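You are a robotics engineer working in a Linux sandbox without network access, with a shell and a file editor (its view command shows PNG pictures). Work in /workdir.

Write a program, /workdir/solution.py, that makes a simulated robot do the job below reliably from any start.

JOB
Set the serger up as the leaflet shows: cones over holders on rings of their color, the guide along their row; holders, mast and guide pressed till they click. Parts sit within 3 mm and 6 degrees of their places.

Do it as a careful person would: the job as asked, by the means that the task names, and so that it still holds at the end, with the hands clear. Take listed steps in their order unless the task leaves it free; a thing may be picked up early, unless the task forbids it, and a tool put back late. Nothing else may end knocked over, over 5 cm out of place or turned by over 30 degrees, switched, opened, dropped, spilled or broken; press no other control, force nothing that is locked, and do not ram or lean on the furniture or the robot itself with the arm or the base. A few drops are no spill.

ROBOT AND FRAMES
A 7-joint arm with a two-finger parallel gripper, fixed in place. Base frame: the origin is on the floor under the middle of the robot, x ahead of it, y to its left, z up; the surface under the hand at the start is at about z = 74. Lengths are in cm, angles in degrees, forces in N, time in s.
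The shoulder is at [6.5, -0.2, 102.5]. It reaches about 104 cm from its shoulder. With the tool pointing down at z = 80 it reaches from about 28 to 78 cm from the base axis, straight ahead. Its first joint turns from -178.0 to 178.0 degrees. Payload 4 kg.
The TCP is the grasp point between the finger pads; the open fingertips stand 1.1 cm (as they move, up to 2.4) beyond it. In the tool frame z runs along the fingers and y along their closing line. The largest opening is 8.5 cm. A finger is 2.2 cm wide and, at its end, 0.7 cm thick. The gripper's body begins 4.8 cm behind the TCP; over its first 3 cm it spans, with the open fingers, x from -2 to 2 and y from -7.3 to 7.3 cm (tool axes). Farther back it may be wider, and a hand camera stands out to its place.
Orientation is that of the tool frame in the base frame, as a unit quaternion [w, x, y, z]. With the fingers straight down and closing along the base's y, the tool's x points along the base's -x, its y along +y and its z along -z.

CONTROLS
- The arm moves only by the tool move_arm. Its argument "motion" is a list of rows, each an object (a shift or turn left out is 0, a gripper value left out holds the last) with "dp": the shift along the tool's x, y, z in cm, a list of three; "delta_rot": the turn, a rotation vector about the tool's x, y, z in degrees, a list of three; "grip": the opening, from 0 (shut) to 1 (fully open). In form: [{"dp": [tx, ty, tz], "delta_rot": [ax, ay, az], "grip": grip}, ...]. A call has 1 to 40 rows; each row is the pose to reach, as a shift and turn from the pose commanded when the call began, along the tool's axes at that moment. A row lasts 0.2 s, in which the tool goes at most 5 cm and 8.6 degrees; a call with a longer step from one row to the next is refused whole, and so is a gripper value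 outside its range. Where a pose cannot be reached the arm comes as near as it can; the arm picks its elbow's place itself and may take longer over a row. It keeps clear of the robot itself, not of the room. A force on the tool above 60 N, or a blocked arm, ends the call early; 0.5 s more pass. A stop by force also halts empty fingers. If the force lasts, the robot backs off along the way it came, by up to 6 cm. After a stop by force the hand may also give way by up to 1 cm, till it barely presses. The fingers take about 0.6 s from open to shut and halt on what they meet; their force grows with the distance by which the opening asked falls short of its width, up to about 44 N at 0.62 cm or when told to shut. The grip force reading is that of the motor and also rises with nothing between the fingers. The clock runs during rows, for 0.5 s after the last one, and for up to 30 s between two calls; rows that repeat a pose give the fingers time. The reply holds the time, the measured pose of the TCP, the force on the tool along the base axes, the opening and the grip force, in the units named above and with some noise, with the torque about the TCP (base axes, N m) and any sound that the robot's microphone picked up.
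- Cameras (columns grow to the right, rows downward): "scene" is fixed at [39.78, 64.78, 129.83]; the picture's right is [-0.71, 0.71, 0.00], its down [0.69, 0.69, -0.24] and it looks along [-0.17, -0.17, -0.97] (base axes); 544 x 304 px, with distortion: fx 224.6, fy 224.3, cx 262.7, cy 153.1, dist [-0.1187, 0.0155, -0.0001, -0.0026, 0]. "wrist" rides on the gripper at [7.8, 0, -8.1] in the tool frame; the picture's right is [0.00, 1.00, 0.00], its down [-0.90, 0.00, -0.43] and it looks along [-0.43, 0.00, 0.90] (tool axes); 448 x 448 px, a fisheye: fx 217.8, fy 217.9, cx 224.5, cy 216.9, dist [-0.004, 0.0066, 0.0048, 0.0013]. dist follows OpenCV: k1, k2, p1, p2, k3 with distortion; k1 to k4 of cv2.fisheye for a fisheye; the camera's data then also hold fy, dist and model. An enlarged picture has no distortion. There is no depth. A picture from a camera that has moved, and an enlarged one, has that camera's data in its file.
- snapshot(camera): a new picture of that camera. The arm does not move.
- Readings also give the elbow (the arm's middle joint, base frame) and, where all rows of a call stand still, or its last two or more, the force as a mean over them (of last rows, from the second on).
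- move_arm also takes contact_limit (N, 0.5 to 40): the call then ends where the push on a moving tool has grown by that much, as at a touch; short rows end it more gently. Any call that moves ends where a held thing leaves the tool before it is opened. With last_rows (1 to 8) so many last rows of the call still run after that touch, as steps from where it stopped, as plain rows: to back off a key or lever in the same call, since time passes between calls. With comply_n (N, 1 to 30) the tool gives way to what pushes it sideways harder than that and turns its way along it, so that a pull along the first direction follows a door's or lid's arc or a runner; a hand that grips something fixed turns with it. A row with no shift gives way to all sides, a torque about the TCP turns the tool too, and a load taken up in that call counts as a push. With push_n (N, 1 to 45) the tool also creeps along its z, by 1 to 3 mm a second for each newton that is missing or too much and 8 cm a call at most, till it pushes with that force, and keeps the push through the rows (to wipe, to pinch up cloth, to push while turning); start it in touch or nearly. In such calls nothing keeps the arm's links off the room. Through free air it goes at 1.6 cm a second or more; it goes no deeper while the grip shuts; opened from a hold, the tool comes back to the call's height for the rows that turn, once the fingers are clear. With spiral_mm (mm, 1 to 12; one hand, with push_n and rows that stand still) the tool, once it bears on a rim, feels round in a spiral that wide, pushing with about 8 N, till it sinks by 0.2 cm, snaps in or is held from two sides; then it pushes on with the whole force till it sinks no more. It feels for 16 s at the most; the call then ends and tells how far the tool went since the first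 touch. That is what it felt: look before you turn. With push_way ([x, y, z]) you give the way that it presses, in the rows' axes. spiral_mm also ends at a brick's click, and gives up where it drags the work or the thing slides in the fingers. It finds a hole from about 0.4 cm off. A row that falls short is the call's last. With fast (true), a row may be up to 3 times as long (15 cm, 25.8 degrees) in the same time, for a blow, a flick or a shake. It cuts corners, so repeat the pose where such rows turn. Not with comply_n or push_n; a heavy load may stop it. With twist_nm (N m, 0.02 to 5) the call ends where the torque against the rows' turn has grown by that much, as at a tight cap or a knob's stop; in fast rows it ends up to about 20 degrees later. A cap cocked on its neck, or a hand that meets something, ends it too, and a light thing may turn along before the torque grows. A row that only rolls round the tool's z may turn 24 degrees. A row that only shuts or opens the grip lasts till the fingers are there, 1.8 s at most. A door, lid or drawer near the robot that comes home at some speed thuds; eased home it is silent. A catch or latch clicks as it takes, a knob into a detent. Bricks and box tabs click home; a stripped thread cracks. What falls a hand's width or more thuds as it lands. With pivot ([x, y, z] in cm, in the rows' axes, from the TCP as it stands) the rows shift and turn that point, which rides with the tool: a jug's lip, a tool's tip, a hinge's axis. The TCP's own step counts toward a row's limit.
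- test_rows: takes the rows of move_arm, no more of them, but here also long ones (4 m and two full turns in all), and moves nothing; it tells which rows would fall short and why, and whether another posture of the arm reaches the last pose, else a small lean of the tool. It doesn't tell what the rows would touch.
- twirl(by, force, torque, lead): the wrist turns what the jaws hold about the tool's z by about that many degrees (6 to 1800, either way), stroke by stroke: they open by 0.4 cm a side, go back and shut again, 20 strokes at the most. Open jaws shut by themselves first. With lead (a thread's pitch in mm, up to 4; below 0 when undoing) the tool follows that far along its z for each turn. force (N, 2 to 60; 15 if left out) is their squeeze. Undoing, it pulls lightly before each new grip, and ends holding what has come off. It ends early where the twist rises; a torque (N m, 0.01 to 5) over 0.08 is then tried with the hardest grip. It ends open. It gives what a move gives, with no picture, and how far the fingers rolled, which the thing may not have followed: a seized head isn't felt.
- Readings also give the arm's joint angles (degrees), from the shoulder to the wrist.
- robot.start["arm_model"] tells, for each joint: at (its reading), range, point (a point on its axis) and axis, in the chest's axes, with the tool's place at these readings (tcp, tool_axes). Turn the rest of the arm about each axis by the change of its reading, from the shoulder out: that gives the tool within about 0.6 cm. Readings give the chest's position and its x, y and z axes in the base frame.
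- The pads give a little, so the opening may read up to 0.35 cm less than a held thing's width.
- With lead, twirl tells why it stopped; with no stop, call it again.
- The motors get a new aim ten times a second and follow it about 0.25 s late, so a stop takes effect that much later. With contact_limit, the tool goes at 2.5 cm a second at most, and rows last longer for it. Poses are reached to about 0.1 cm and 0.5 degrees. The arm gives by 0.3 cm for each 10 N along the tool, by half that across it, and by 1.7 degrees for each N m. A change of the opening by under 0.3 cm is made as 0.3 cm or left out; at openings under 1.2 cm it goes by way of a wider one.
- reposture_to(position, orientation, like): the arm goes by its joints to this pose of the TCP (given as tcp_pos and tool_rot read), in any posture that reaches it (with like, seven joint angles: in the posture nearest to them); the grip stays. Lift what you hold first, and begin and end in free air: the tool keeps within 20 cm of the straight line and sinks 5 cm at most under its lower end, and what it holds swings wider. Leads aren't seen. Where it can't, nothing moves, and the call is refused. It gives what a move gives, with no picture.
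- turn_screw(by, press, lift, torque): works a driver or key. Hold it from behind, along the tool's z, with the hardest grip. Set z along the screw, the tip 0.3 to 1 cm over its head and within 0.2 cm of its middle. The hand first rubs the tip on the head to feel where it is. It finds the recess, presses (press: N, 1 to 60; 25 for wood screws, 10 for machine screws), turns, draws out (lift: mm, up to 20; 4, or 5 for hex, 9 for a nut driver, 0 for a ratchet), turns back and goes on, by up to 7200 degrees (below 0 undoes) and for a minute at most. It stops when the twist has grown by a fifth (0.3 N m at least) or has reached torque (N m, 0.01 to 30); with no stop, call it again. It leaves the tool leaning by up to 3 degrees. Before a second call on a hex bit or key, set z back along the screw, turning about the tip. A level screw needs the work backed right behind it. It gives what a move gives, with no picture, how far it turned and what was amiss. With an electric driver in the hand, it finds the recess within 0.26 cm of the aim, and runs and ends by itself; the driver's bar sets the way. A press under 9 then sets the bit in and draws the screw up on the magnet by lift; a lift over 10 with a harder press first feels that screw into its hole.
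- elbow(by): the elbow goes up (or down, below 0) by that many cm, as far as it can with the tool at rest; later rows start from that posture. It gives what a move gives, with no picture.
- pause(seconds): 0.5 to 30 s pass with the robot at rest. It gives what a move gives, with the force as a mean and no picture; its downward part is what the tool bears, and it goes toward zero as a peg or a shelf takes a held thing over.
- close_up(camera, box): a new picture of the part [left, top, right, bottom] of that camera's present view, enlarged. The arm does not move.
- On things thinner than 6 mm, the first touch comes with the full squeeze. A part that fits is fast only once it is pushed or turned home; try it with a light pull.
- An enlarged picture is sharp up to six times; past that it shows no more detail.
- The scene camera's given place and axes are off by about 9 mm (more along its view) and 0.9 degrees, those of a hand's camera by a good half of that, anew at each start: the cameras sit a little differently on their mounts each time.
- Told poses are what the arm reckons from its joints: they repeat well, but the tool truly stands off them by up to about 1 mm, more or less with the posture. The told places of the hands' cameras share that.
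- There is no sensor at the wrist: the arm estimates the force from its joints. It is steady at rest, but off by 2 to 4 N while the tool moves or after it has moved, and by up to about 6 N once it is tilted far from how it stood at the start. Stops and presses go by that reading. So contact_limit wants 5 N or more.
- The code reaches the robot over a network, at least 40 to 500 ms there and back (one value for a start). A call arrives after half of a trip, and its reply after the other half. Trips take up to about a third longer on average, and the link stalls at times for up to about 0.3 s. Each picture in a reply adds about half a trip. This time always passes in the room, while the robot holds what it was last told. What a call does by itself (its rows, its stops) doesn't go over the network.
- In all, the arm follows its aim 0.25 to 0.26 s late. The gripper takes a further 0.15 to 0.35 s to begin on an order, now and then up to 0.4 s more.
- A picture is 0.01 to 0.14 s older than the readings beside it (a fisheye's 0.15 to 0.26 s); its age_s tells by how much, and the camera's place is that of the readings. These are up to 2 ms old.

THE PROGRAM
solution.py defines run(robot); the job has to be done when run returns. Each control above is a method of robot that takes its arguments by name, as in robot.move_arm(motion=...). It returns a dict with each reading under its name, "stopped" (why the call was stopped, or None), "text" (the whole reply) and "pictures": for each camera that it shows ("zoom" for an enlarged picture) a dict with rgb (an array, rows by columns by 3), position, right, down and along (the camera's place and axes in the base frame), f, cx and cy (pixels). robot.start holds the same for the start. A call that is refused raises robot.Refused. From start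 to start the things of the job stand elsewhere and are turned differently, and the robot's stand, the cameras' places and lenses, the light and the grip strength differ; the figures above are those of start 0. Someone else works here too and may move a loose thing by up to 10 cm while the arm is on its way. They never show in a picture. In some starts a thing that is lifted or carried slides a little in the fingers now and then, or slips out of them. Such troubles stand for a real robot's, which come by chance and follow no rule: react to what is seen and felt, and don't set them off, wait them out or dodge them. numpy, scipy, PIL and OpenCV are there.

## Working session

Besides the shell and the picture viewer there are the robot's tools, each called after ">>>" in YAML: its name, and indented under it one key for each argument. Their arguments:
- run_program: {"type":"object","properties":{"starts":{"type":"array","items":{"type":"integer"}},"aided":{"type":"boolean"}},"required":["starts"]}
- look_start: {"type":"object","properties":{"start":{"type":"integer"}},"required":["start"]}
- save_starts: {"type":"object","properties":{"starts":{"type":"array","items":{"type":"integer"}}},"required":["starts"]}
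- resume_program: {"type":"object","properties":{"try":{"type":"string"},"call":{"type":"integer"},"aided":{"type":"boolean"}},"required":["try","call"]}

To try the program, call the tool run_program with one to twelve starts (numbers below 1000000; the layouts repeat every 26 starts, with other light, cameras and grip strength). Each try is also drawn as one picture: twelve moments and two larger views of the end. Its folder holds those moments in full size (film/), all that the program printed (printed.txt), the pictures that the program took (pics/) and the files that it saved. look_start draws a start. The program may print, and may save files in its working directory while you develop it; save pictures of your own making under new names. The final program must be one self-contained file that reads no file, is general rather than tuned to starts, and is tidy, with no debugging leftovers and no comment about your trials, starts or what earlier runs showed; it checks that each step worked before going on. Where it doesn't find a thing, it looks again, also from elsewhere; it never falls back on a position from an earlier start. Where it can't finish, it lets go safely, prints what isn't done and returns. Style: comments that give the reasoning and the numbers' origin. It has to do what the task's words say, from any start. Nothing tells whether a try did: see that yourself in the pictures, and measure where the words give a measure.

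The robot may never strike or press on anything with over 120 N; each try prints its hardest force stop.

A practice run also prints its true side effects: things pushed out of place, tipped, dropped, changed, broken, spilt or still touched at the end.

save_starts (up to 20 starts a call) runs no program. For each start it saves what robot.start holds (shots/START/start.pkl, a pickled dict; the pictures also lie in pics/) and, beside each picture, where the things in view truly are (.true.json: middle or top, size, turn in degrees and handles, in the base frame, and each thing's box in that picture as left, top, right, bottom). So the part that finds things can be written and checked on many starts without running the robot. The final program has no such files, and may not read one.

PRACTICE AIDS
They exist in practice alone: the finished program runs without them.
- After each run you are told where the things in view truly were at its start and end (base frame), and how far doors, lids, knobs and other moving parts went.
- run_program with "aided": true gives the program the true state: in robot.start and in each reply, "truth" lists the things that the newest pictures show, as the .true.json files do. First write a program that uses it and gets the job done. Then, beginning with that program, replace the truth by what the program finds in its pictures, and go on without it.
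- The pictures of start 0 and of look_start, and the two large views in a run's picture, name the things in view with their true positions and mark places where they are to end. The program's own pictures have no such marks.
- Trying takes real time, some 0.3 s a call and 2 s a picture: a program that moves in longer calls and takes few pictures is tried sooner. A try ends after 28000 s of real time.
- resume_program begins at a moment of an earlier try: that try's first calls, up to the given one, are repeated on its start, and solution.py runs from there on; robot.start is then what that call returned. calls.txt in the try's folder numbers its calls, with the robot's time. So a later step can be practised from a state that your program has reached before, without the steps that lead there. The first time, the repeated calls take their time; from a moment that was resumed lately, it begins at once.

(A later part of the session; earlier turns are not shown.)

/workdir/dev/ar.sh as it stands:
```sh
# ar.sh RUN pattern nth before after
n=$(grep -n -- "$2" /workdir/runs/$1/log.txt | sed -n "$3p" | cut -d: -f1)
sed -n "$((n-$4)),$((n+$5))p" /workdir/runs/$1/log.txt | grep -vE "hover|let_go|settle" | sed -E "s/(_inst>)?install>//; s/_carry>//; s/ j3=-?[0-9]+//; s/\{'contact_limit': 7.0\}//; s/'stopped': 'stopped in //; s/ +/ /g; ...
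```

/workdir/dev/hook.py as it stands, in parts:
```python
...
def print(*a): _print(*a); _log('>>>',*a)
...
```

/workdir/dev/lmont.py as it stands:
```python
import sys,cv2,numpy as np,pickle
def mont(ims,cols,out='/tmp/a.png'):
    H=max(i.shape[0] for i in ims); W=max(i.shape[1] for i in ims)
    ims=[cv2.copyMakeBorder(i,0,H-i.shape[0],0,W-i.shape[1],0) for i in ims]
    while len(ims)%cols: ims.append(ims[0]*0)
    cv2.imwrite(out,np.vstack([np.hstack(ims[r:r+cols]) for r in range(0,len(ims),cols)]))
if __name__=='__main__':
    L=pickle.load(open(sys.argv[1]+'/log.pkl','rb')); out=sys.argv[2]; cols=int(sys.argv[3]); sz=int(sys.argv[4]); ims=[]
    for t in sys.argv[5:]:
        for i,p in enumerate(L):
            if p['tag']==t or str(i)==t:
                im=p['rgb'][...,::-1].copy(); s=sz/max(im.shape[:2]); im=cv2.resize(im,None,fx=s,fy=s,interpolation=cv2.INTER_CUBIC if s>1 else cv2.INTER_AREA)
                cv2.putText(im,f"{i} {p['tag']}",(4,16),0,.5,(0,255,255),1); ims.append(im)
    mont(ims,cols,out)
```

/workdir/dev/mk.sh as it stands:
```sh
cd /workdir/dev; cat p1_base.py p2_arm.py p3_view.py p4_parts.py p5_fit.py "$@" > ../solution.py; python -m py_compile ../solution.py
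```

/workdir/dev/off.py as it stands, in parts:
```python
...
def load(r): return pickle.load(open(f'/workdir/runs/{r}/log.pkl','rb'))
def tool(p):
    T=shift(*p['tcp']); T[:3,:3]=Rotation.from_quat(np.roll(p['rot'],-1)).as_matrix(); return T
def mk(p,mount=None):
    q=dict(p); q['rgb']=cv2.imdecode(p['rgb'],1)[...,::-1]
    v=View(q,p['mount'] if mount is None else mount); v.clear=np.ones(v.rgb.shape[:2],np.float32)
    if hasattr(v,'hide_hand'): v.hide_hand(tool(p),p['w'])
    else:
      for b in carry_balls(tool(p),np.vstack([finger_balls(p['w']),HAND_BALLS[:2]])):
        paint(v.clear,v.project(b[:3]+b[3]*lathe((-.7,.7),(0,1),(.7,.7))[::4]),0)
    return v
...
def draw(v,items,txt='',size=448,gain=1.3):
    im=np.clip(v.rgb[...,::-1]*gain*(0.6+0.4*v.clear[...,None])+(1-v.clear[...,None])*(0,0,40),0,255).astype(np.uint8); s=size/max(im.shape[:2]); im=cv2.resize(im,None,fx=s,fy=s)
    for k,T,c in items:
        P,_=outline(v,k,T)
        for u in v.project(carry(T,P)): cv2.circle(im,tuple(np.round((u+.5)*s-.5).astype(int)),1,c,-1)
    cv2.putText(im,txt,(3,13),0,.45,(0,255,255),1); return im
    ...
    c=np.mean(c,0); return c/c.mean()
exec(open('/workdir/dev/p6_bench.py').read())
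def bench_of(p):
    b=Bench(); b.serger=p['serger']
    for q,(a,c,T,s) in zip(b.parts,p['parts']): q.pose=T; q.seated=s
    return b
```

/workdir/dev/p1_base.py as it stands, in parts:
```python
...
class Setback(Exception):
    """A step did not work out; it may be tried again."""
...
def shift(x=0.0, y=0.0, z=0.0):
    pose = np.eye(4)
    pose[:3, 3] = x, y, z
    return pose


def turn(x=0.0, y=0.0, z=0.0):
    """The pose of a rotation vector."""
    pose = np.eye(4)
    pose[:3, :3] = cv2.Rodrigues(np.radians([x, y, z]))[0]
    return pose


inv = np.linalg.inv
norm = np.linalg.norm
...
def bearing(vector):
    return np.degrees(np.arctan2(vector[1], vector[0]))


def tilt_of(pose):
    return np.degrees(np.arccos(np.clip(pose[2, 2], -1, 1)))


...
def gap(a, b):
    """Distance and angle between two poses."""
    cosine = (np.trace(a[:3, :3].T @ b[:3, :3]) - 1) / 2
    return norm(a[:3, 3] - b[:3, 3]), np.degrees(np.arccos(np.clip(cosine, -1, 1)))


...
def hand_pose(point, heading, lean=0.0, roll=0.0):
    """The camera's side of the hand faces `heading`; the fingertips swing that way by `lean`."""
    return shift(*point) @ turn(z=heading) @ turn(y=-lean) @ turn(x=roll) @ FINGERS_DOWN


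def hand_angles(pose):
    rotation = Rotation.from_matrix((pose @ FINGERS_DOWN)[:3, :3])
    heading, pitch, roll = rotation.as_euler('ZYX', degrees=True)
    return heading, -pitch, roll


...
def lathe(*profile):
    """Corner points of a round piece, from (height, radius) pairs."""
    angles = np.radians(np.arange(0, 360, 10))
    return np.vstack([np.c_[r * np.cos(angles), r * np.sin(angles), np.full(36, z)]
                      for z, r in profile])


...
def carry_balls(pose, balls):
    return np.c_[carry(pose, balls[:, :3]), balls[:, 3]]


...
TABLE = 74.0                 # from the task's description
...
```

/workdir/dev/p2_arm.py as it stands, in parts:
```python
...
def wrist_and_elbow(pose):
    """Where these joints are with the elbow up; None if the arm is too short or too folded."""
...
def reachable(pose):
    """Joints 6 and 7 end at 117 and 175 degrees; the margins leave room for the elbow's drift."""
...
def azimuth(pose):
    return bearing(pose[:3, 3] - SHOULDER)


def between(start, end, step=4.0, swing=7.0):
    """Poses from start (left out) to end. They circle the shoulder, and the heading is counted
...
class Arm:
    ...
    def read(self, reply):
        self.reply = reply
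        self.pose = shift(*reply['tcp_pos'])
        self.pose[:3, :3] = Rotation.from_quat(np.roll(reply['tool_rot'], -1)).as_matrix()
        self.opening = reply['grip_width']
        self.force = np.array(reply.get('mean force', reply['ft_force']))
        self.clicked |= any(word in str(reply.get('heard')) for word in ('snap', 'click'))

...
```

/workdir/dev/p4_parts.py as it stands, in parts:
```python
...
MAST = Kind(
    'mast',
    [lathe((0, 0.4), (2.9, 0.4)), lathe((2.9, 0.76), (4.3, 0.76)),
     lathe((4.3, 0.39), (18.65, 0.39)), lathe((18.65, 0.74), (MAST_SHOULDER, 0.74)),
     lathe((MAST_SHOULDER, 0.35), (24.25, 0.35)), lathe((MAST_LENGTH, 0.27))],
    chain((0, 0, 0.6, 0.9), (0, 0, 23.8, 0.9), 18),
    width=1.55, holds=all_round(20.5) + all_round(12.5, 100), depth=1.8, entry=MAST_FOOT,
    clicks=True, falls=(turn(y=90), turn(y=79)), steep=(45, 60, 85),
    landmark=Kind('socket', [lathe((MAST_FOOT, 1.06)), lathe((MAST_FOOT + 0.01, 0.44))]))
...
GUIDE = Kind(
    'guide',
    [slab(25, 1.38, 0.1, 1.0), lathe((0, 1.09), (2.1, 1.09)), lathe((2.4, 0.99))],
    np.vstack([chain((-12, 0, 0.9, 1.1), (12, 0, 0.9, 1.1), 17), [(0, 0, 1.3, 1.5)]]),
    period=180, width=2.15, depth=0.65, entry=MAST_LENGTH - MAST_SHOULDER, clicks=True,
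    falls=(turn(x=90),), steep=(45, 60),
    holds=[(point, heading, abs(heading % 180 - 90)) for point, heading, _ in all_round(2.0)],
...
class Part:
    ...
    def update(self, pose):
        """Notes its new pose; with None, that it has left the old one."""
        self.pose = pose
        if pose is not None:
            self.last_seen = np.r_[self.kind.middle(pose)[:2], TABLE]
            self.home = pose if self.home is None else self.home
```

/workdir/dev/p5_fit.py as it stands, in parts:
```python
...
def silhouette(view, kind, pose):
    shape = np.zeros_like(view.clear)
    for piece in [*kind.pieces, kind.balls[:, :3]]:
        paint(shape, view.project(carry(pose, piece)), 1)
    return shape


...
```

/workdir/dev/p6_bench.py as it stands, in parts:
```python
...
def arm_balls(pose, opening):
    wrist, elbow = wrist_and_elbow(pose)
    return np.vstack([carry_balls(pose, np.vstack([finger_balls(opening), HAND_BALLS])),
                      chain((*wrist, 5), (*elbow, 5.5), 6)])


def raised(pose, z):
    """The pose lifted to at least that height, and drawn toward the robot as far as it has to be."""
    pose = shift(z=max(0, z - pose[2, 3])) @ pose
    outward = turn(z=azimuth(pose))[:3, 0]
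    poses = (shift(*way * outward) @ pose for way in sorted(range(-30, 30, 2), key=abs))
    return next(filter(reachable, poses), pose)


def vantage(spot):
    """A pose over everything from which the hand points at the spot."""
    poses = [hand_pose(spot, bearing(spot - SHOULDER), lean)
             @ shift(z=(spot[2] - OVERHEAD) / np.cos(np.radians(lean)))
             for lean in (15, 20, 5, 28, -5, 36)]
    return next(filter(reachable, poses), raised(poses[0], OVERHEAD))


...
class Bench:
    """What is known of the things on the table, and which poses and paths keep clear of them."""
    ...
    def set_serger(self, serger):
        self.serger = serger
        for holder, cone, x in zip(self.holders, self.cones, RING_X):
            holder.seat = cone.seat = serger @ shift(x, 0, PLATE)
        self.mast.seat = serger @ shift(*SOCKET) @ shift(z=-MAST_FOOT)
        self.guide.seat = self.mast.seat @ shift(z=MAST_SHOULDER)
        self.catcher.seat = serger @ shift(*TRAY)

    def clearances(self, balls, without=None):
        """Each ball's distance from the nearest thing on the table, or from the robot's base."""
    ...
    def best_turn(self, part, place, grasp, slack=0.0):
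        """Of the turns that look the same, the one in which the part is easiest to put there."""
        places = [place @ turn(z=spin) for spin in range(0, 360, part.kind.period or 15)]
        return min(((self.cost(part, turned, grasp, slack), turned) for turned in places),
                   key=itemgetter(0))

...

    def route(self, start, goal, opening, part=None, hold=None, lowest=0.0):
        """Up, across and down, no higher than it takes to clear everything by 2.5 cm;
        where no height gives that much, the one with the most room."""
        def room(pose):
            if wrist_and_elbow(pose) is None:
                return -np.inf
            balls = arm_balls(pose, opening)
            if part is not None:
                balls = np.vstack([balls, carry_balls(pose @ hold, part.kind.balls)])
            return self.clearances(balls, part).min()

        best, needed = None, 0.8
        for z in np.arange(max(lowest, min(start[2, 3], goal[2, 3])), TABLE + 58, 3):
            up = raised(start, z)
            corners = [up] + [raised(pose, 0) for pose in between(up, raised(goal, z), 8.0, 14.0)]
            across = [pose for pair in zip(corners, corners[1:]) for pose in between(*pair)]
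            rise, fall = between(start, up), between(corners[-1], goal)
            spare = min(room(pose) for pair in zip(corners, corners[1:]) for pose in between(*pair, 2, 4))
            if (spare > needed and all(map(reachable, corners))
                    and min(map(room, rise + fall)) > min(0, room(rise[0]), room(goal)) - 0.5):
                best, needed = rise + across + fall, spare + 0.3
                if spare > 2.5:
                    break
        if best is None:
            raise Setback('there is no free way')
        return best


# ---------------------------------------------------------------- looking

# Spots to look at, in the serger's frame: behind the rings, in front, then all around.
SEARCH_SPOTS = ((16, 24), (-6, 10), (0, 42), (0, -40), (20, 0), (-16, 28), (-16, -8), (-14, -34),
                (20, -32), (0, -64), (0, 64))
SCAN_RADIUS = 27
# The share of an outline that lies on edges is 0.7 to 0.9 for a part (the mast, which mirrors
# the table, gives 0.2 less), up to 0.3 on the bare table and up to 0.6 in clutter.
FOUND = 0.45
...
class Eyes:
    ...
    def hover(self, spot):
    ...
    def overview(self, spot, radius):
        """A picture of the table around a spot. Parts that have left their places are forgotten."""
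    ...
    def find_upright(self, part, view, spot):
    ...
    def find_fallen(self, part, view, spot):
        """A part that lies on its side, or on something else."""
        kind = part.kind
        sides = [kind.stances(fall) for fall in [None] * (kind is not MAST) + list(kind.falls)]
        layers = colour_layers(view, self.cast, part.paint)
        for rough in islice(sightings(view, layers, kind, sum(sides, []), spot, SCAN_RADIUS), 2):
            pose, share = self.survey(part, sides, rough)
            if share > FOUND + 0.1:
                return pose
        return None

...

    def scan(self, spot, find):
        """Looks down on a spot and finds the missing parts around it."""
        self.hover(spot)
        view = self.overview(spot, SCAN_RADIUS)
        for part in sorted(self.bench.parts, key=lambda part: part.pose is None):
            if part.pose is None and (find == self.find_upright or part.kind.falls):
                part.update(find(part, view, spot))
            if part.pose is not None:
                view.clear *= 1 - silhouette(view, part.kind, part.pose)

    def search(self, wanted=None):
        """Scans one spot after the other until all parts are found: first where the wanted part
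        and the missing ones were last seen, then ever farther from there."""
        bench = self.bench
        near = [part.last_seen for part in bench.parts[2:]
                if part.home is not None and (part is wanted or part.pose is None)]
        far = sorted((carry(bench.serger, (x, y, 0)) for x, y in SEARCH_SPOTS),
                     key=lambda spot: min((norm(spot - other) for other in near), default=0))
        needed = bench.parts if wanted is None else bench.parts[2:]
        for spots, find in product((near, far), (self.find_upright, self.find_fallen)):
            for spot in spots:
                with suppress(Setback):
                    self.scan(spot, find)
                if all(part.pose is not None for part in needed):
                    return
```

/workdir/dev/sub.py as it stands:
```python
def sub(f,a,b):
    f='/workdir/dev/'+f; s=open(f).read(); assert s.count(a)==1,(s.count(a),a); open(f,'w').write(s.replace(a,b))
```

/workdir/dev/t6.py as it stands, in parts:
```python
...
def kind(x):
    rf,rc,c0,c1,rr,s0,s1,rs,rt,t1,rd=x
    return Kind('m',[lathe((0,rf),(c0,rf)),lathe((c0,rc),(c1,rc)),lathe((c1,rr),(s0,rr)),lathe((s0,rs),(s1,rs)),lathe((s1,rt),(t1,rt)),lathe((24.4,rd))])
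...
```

```bash
cd /workdir; grep "left the tool" runs/0*/log.txt | sed -E "s/(_inst>)?install>//; s/_carry>//; s/ +/ /g; s/, /,/g; s/runs\///; s/\/log.txt//; s/ F\[[^]]*\]//; s/the held thing left the tool//; s/'stopped': 'stopped in //" | cut -c1-170; sh dev/ar.sh 027_start39 "cone: it slipped" 1 9 0;  sh dev/ar.sh 027_start33 "mast: it slipped" 1 9 0; sh dev/ar.sh 027_start42 "holder: it slipped" 1 6 0
```

```text
021_start16: #191 322s put p[57.12,33.1,97.16] a[40.5,0.3,0.0] w2.16 f2 j3=-3 {row 7: ','heard': 'thud'}
021_start17: #276 452s put p[11.28,49.38,97.2] a[83.1,-0.0,0.2] w3.36 f2 j3=-25 {row 6: ','heard': 'thud'}
022_start20: #199 408s seat>carry_over p[44.19,39.87,97.63] a[64.4,-0.1,0.1] w3.95 f1 j3=-18 {row 7: ','heard': 'thud'}
023_start23: #148 258s pick>go p[59.06,14.28,85.15] a[60.4,0.1,-0.1] w0.0 f40 j3=18 {row 5: '}
023_start23: #203 344s seat>carry_over p[61.2,0.43,93.39] a[42.5,0.1,0.2] w0.12 f3 j3=12 {row 8: '}
023_start24: #241 368s seat>carry_over p[68.05,12.23,97.56] a[14.6,0.2,0.3] w0.16 f3 j3=-8 {row 4: '}
023_start25: #195 345s seat>carry_over p[51.67,18.66,97.56] a[30.5,-0.4,-0.0] w0.0 f20 j3=11 {row 7: ','heard': 'thud'}
023_start47: #55 100s pick>go p[27.5,-20.33,85.18] a[-45.2,0.1,0.1] w0.0 f33 j3=60 {row 5: '}
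026_start26: #406 637s pick>go p[20.5,42.2,79.87] a[83.1,-9.3,15.3] w0.0 f26 j3=-19 {row 2: '}
026_start29: #288 600s pick>go p[-2.14,61.07,79.8] a[-157.3,36.4,-20.0] w0.0 f32 j3=-21 {row 2: '}
026_start29: #400 849s free_the_hand>set_down>carry_over p[-10.58,77.35,99.53] a[106.3,59.7,0.3] w0.0 f34 j3=-51 {row 15: ','heard': 'thud'}
026_start35: #591 1013s seat>press>push p[48.38,12.91,98.39] a[-29.2,61.6,1.5] w0.0 f34 j3=1 {'push_n': 30} {row 4: ','heard': 'snap'}
026_start38: #135 278s seat>carry_over p[74.4,19.26,97.37] a[15.5,10.2,-0.2] w0.0 f31 j3=-5 {row 5: ','heard': 'thud'}
026_start38: #591 1775s pick>go p[56.45,66.11,88.86] a[44.6,30.3,0.6] w3.81 f0 j3=-1 {row 5: '}
027_start33: #287 465s pick>go p[57.91,53.08,88.76] a[45.0,10.1,-0.2] w3.87 f0 j3=-31 {row 5: '}
027_start33: #390 690s pick>go p[48.56,26.87,82.6] a[-7.0,-43.8,1.0] w0.0 f29 j3=-23 {row 5: '}
027_start39: #315 444s pick>go p[54.76,36.96,88.68] a[-14.9,0.2,0.1] w3.95 f0 j3=-2 {row 5: '}
027_start39: #333 470s seat>carry_over p[61.43,21.46,97.77] a[44.5,-0.2,0.1] w3.48 f3 j3=-10 {row 11: ','heard': 'thud'}
027_start39: #501 758s pick>go p[50.78,-29.95,85.2] a[38.5,-20.0,-0.1] w0.0 f40 j3=0 {row 5: '}
027_start42: #119 216s pick>go p[55.9,31.3,85.19] a[30.0,-0.1,0.1] w0.0 f29 j3=-19 {row 5: '}
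 #308 pick>feel p[54.67,37.0,89.09] a[-15.4,-0.4,0.1] F[-1.9,0.0,-0.9] w6.53 f0 
 #309 pic 113 #310 pic 114 fit cone 0.83 at [3.4 20.91 0.] tilt 0.0 truth off [0. -0.04 -0.07] tilt 0
 #311 pick>feel p[54.74,36.89,82.57] a[-15.1,0.2,0.1] F[-0.9,-0.3,-0.5] w6.53 f0 
 #314 pick>grip p[54.72,36.92,82.58] a[-14.9,0.3,0.2] F[-1.2,-1.2,-1.5] w5.05 f48 
 #315 pick>go p[54.76,36.96,88.68] a[-14.9,0.2,0.1] F[-0.8,-1.2,-2.2] w3.95 f0 {row 5: the held thing left the tool'}
>>> blue cone: it slipped out of the fingers
 #383 pic 139 fit mast 0.71 at [-15.84 17.72 0.93] tilt 89.1 truth off [0.27 -0.23 0.31] tilt 90
 #384 pick>feel p[48.66,27.0,76.56] a[-7.0,-44.1,1.0] F[1.6,0.2,-1.6] w3.17 f0 
 #389 pick>grip p[48.6,26.92,76.53] a[-7.1,-44.1,0.8] F[1.0,-0.1,-0.2] w0.81 f35 
 #390 pick>go p[48.56,26.87,82.6] a[-7.0,-43.8,1.0] F[-0.4,0.7,-1.3] w0.0 f29 {row 5: the held thing left the tool'}
>>> mast: it slipped out of the fingers
 #115 pic 57 fit holder 0.78 at [4.65 25.35 0.] tilt 0.0 truth off [-0.09 -0.12 0.] tilt 0
 #116 pick>feel p[55.87,31.23,79.11] a[30.0,0.1,-0.0] F[-0.9,1.2,2.7] w3.97 f0 
 #118 pick>grip p[55.9,31.35,79.15] a[30.0,0.2,-0.1] F[-0.6,0.4,2.2] w2.4 f36 
 #119 pick>go p[55.9,31.3,85.19] a[30.0,-0.1,0.1] F[0.8,0.9,-1.8] w0.0 f29 {row 5: the held thing left the tool'}
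>>> holder: it slipped out of the fingers
```

```bash
cd /workdir; n=$(grep -n "mast: it slipped" runs/027_start33/log.txt | cut -d: -f1); sed -n "$((n+1)),$((n+12))p" runs/027_start33/log.txt | sed -E "s/(_inst>)?install>//; s/_carry>//; s/ +/ /g; s/, /,/g" | cut -c1-250; sh dev/ar.sh 027_start36 "guide: the fingers" 1 8 0; cd dev; cat > t9.py <<'E'
from off import *
ims=[]
for r,K,k in (('30',MAST,0),('27',MAST,0),('36',GUIDE,0),('36',GUIDE,-2),('42',GUIDE,0)):
    L=load('027_start'+r); P=[(i,p,[a for a in p.get('args',[]) if a[0]==K.name and a[6]==3]) for i,p in enumerate(L)]; P=[x for x in P if x[2]]
    for i,p,A in (P[k],P[k+1]): ims.append(draw(mk(p),[(K,A[-1][4],(0,255,0))],f'{r[-2:]} {i} {A[-1][5]:.2f} t{tilt_of(A[-1][4]):.0f}',380))
mont(ims[::2]+ims[1::2],5,'/tmp/a.png')
E
python t9.py
```

```text
 #391 692s free_the_hand>let_go>grip p[48.53,26.89,82.65] a[-7.0,-43.9,1.0] F[-0.3,0.7,0.0] w1.27 f0 j3=-23 
 #392 694s free_the_hand>let_go>go p[45.14,24.67,91.63] a[-7.0,-43.9,1.0] F[1.2,-0.1,-1.5] w1.27 f0 j3=-24 
>>> LOST the mast is nowhere to be seen
 #393 701s pick>grip p[45.14,24.69,91.58] a[-7.1,-43.9,0.9] F[0.6,0.3,-1.4] w1.87 f0 j3=-24 
 #394 707s pick p[39.14,-20.74,105.92] a[-31.7,-25.4,0.3] F[-0.3,0.5,0.5] w1.87 f0 j3=-14 
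 #395 710s pick p[35.71,-36.11,88.05] a[-39.1,-19.8,0.2] F[-0.7,1.6,0.4] w1.87 f0 j3=-9 
 #396 pic 140 pick>overview>look
 #397 pic 141 pick>inspect_loose>inspect>look
 fit trim catcher 0.86 at [-12.43 -43.27 0. ] tilt 0.0 moved [-0.01 -0.08 0. ] [0. 0. 0.] truth off [-0.18 -0.09 0. ] tilt 0
 #398 714s pick>feel p[35.76,-36.25,83.02] a[-39.3,-20.2,-0.4] F[0.1,2.3,-0.5] w1.87 f0 j3=-10 {'contact_limit': 7.0} 
 #399 pic 142 pick>overview>look
 #400 pic 143 pick>inspect_loose>inspect>look
 #432 pic 169 fit guide 0.77 at [-2.7 -41.98 0.] tilt 0.0 truth off [-0.14 0.24 0.1] tilt 90
 #433 pick>feel p[73.91,8.84,78.05] a[131.9,-0.3,0.0] F[1.2,0.4,3.6] w3.81 f0 
 #438 pick>grip p[73.93,8.86,78.55] a[131.8,-0.5,0.0] F[2.3,-0.6,8.8] w0.0 f36 
>>> guide: the fingers did not close on it
```

View /tmp/a.png

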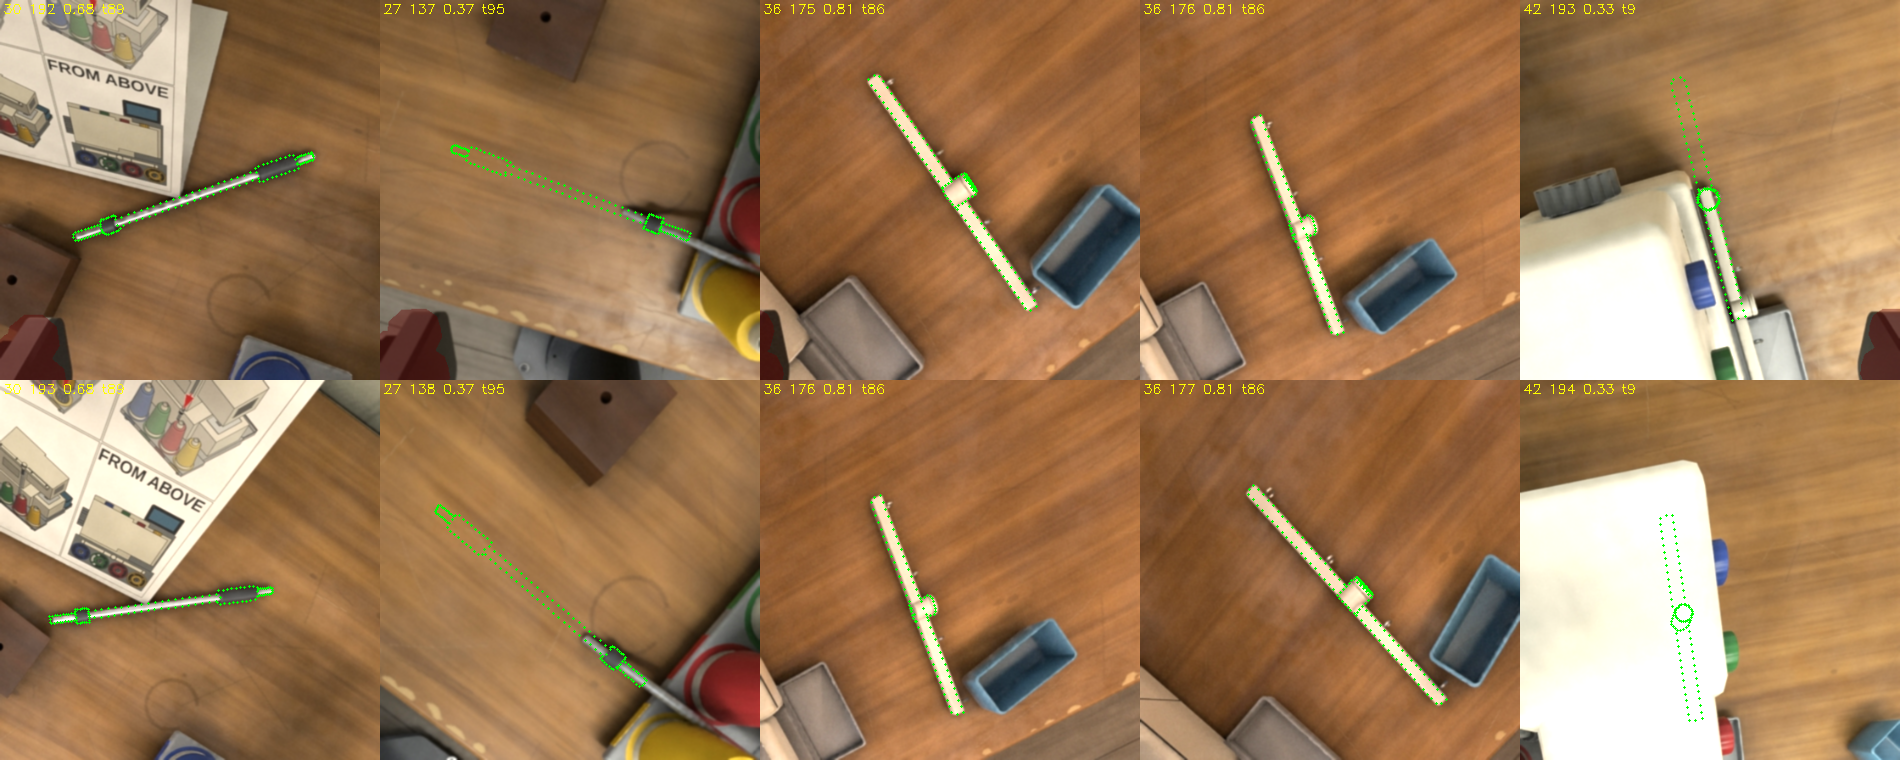

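```bash
cd /workdir/dev; cp p6_bench.py /tmp/p6_old.py; python - <<'E'
from sub import sub
sub('p4_parts.py',"steep=(45, 60),","steep=(45, 60, 85),")
s=open('p6_bench.py').read()
a=s.index("def raised(pose, z):"); b=s.index("def vantage(")
s=s[:a]+'''def raised(pose, z):
    """The pose lifted to at least that height; as far as it has to be, it is drawn toward the
    robot and, failing that, straightened."""
    point, outward = np.r_[pose[:2, 3], max(z, pose[2, 3])], turn(z=azimuth(pose))[:3, 0]
    heading, lean, roll = hand_angles(pose)
    poses = (hand_pose(point + way * outward, heading, share * lean, share * roll)
             for share, way in product((1, 0.5, 0), sorted(range(-30, 30, 2), key=abs)))
    return next(filter(reachable, poses), hand_pose(point, heading, lean, roll))


def through(corners, *steps):
    return [pose for pair in zip(corners, corners[1:]) for pose in between(*pair, *steps)]


'''+s[b:]
a=s.index("    def route(self"); b=s.index("\n\n# ---------------------------------------------------------------- looking")
s=s[:a]+'''    def route(self, start, goal, opening, part=None, hold=None, lowest=0.0):
        """Up, across and down, no higher than it takes to clear everything by 2.5 cm; where no
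        way gives that much, the one with the most room. A part is carried round things rather
        than over them: from low down it comes to no harm if it slips."""
        def room(pose):
            if wrist_and_elbow(pose) is None:
                return -np.inf
            balls = arm_balls(pose, opening)
            if part is not None:
                balls = np.vstack([balls, carry_balls(pose @ hold, part.kind.balls)])
            return self.clearances(balls, part).min()

        def allowance(pose):
            """Near a goal that is itself tight, the way can't be wide."""
            return max(0, tightness - 0.25 * norm(pose[:2, 3] - goal[:2, 3]))

        tightness = min(2.8 - room(goal), 1.7)
        detours = [[]] + [[shift(*way) @ goal] for way in lathe((0, 13))[::4] if part is not None]
        best, needed = None, 0.8
        for z, detour in product(np.arange(max(lowest, min(start[2, 3], goal[2, 3])), TABLE + 58, 3), detours):
            stops = [raised(pose, z) for pose in (start, *detour, goal)]
            corners = stops[:1] + [raised(pose, 0) for pose in through(stops, 8, 14)]
            if not all(reachable(pose) and room(pose) + allowance(pose) > needed for pose in corners):
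                continue
            spare = min(room(pose) + allowance(pose) for pose in through(corners, 2, 4))
            rise, fall = between(start, corners[0]), between(corners[-1], goal)
            if spare > needed and min(map(room, rise + fall)) > min(0, room(rise[0]), room(goal)) - 0.5:
                # The arm lags, so the two sharp corners are held for a row.
                best, needed = rise + corners[:1] + through(corners) + corners[-1:] + fall, min(spare + 0.3, 2.5)
                if spare > 2.5:
                    break
        if best is None:
            raise Setback('there is no free way')
        return best
'''+s[b:]
a=s.index("    def scan(self"); b=s.index("    def search(self")
s=s[:a]+'''    def scan(self, spot, thorough):
        """Looks down on a spot and finds the missing parts around it; fallen ones if `thorough`."""
        self.hover(spot)
        view = self.overview(spot, SCAN_RADIUS)
        for part in sorted(self.bench.parts, key=lambda part: part.pose is None):
            # In a single view, a guide that has dropped on its side passes for an upright one.
            if part.pose is None and not (part.tried and part.kind is GUIDE):
                part.update(self.find_upright(part, view, spot))
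            if part.pose is None and thorough and part.kind.falls:
                part.update(self.find_fallen(part, view, spot))
            if part.pose is not None:
                view.clear *= 1 - silhouette(view, part.kind, part.pose)

'''+s[b:]
s=s.replace("for spots, find in product((near, far), (self.find_upright, self.find_fallen)):","for spots, thorough in product((near, far), (False, True)):").replace("self.scan(spot, find)","self.scan(spot, thorough)")
open('p6_bench.py','w').write(s)
sub('p6_bench.py',"""            if share > FOUND + 0.1:
                return pose
""","""            if share > FOUND + 0.1:          # small tilts and heights are the fit's own errors
                if tilt_of(pose) < 7:
                    pose = shift(*pose[:3, 3]) @ turn(z=bearing(pose[:, 0]))
                height = kind.corners(pose)[:, 2].min() - TABLE
                return shift(z=-height) @ pose if height < 0.7 else pose
""")
E
cat > t10.py <<'E'
from off import *
import glob
new=Bench.route; G={}; exec(open('/tmp/p6_old.py').read(),globals(),G); old=G['Bench'].route
for r in sorted(glob.glob('/workdir/runs/023*'))+['/027_start36','/027_start42']:
    L=load(r.split('/')[-1]); out=[]; t=time.time()
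    for i,p in enumerate(L):
        if p['tag'].endswith('pick>measure_hold>look') and L[i-1]['tag']!=p['tag']:
            b=bench_of(p); b.set_serger(b.serger); a=p['args'][0]; T=tool(p); hold=inv(T)@a[4]
            q=min([q for q in b.parts if q.kind.name==a[0] and q.pose is not None],key=lambda q:gap(q.pose,a[4])[0])
            c,place=b.best_turn(q,q.seat,inv(hold),.5); over=shift(z=q.kind.entry+3.5)@place@inv(hold); s=a[0][:4]
            for f in (old,new):
                try: R=f(b,T,over,p['w'],q,hold); s+=' %.0f/%.0f'%(max((x@hold)[2,3]-74 for x in R[:9]),len(R))
                except Setback: s+=' X'
            out.append(s)
    print(r[-2:],'|'.join(out[:12]),'%.0fs'%(time.time()-t))
E
python t10.py
```

```text
23 hold 15/10 12/10|hold 15/8 12/10|hold 15/10 12/14|hold 15/12 11/12|cone 12/10 11/12|cone 12/10 11/12|cone 18/17 11/16|cone 15/18 9/20|cone 15/10 12/14|mast 25/21 19/21|guid 28/21 26/26|trim 27/18 12/12 3s
24 hold 15/14 12/15|hold 15/10 12/10|hold 15/8 12/12|hold 15/12 12/14|cone 15/16 9/20|cone 15/16 9/20|cone 15/14 15/16|cone 12/10 12/14|cone 15/14 10/14|mast 25/26 19/25|guid 28/17 28/17|trim 27/24 12/18 3s
25 hold 15/12 12/17|hold 15/10 12/14|hold 15/12 10/14|hold 15/14 10/18|cone 15/12 10/14|cone 12/8 11/16|cone 18/18 15/18|cone 15/16 11/16|cone 18/13 10/18|mast 28/27 19/25|guid 30/31 27/37|trim 27/22 15/18 4s
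46 hold 30/37 27/42|hold 15/12 11/12|hold 15/10 12/14|hold 15/12 15/14|cone 24/21 15/18|cone 15/12 11/16|cone 15/12 12/14|cone 21/19 11/18|mast 22/22 19/21|guid 29/15 28/17|trim 27/18 12/12 4s
47 hold 15/12 11/16|hold 15/12 11/16|hold 15/12 11/12|hold 18/13 15/20|cone 21/17 15/18|cone 15/10 12/10|cone 15/16 11/16|cone 18/15 11/16|mast 25/20 19/19|guid 28/17 26/18|trim 27/18 12/12|trim 27/12 12/7 3s
48 hold 15/12 11/16|hold 15/12 12/14|hold 15/12 11/12|hold 15/12 12/14|cone 11/12 10/18|cone 15/18 15/20|cone 15/8 15/10|cone 18/13 15/16|mast 19/23 19/25|mast 12/6 12/8|guid 30/35 27/41|trim 30/44 12/42 5s
36 hold 15/18 15/20|hold 15/10 12/14|hold 27/24 15/22|hold 15/12 12/14|hold 15/14 15/16|cone 12/10 11/12|cone 15/14 15/16|cone 18/13 15/16|cone 24/19 18/21|cone 18/13 15/18|mast 28/26 19/23|mast 42/52 37/48 7s
42 hold 15/12 11/12|hold 15/12 11/16|hold X X|hold 15/12 11/12|hold 15/16 11/16|hold 15/12 11/12|cone 15/16 10/18|cone 12/8 12/14|cone 15/18 15/20|cone 15/12 12/14|cone 15/14 12/15|mast 28/23 19/19 11s
```

```bash
cd /workdir && sh dev/b.sh && wc -l solution.py dev/p*.py && cat dev/b.sh dev/mk.sh
```

```text
  1429 solution.py
   154 dev/p1_base.py
   164 dev/p2_arm.py
   136 dev/p3_view.py
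   117 dev/p4_parts.py
   171 dev/p5_fit.py
   396 dev/p6_bench.py
   227 dev/p7_job.py
    12 dev/pm.py
  2806 total
sh /workdir/dev/mk.sh p6_bench.py p7_job.py hook.py
cd /workdir/dev; cat p1_base.py p2_arm.py p3_view.py p4_parts.py p5_fit.py "$@" > ../solution.py; python -m py_compile ../solution.py
```

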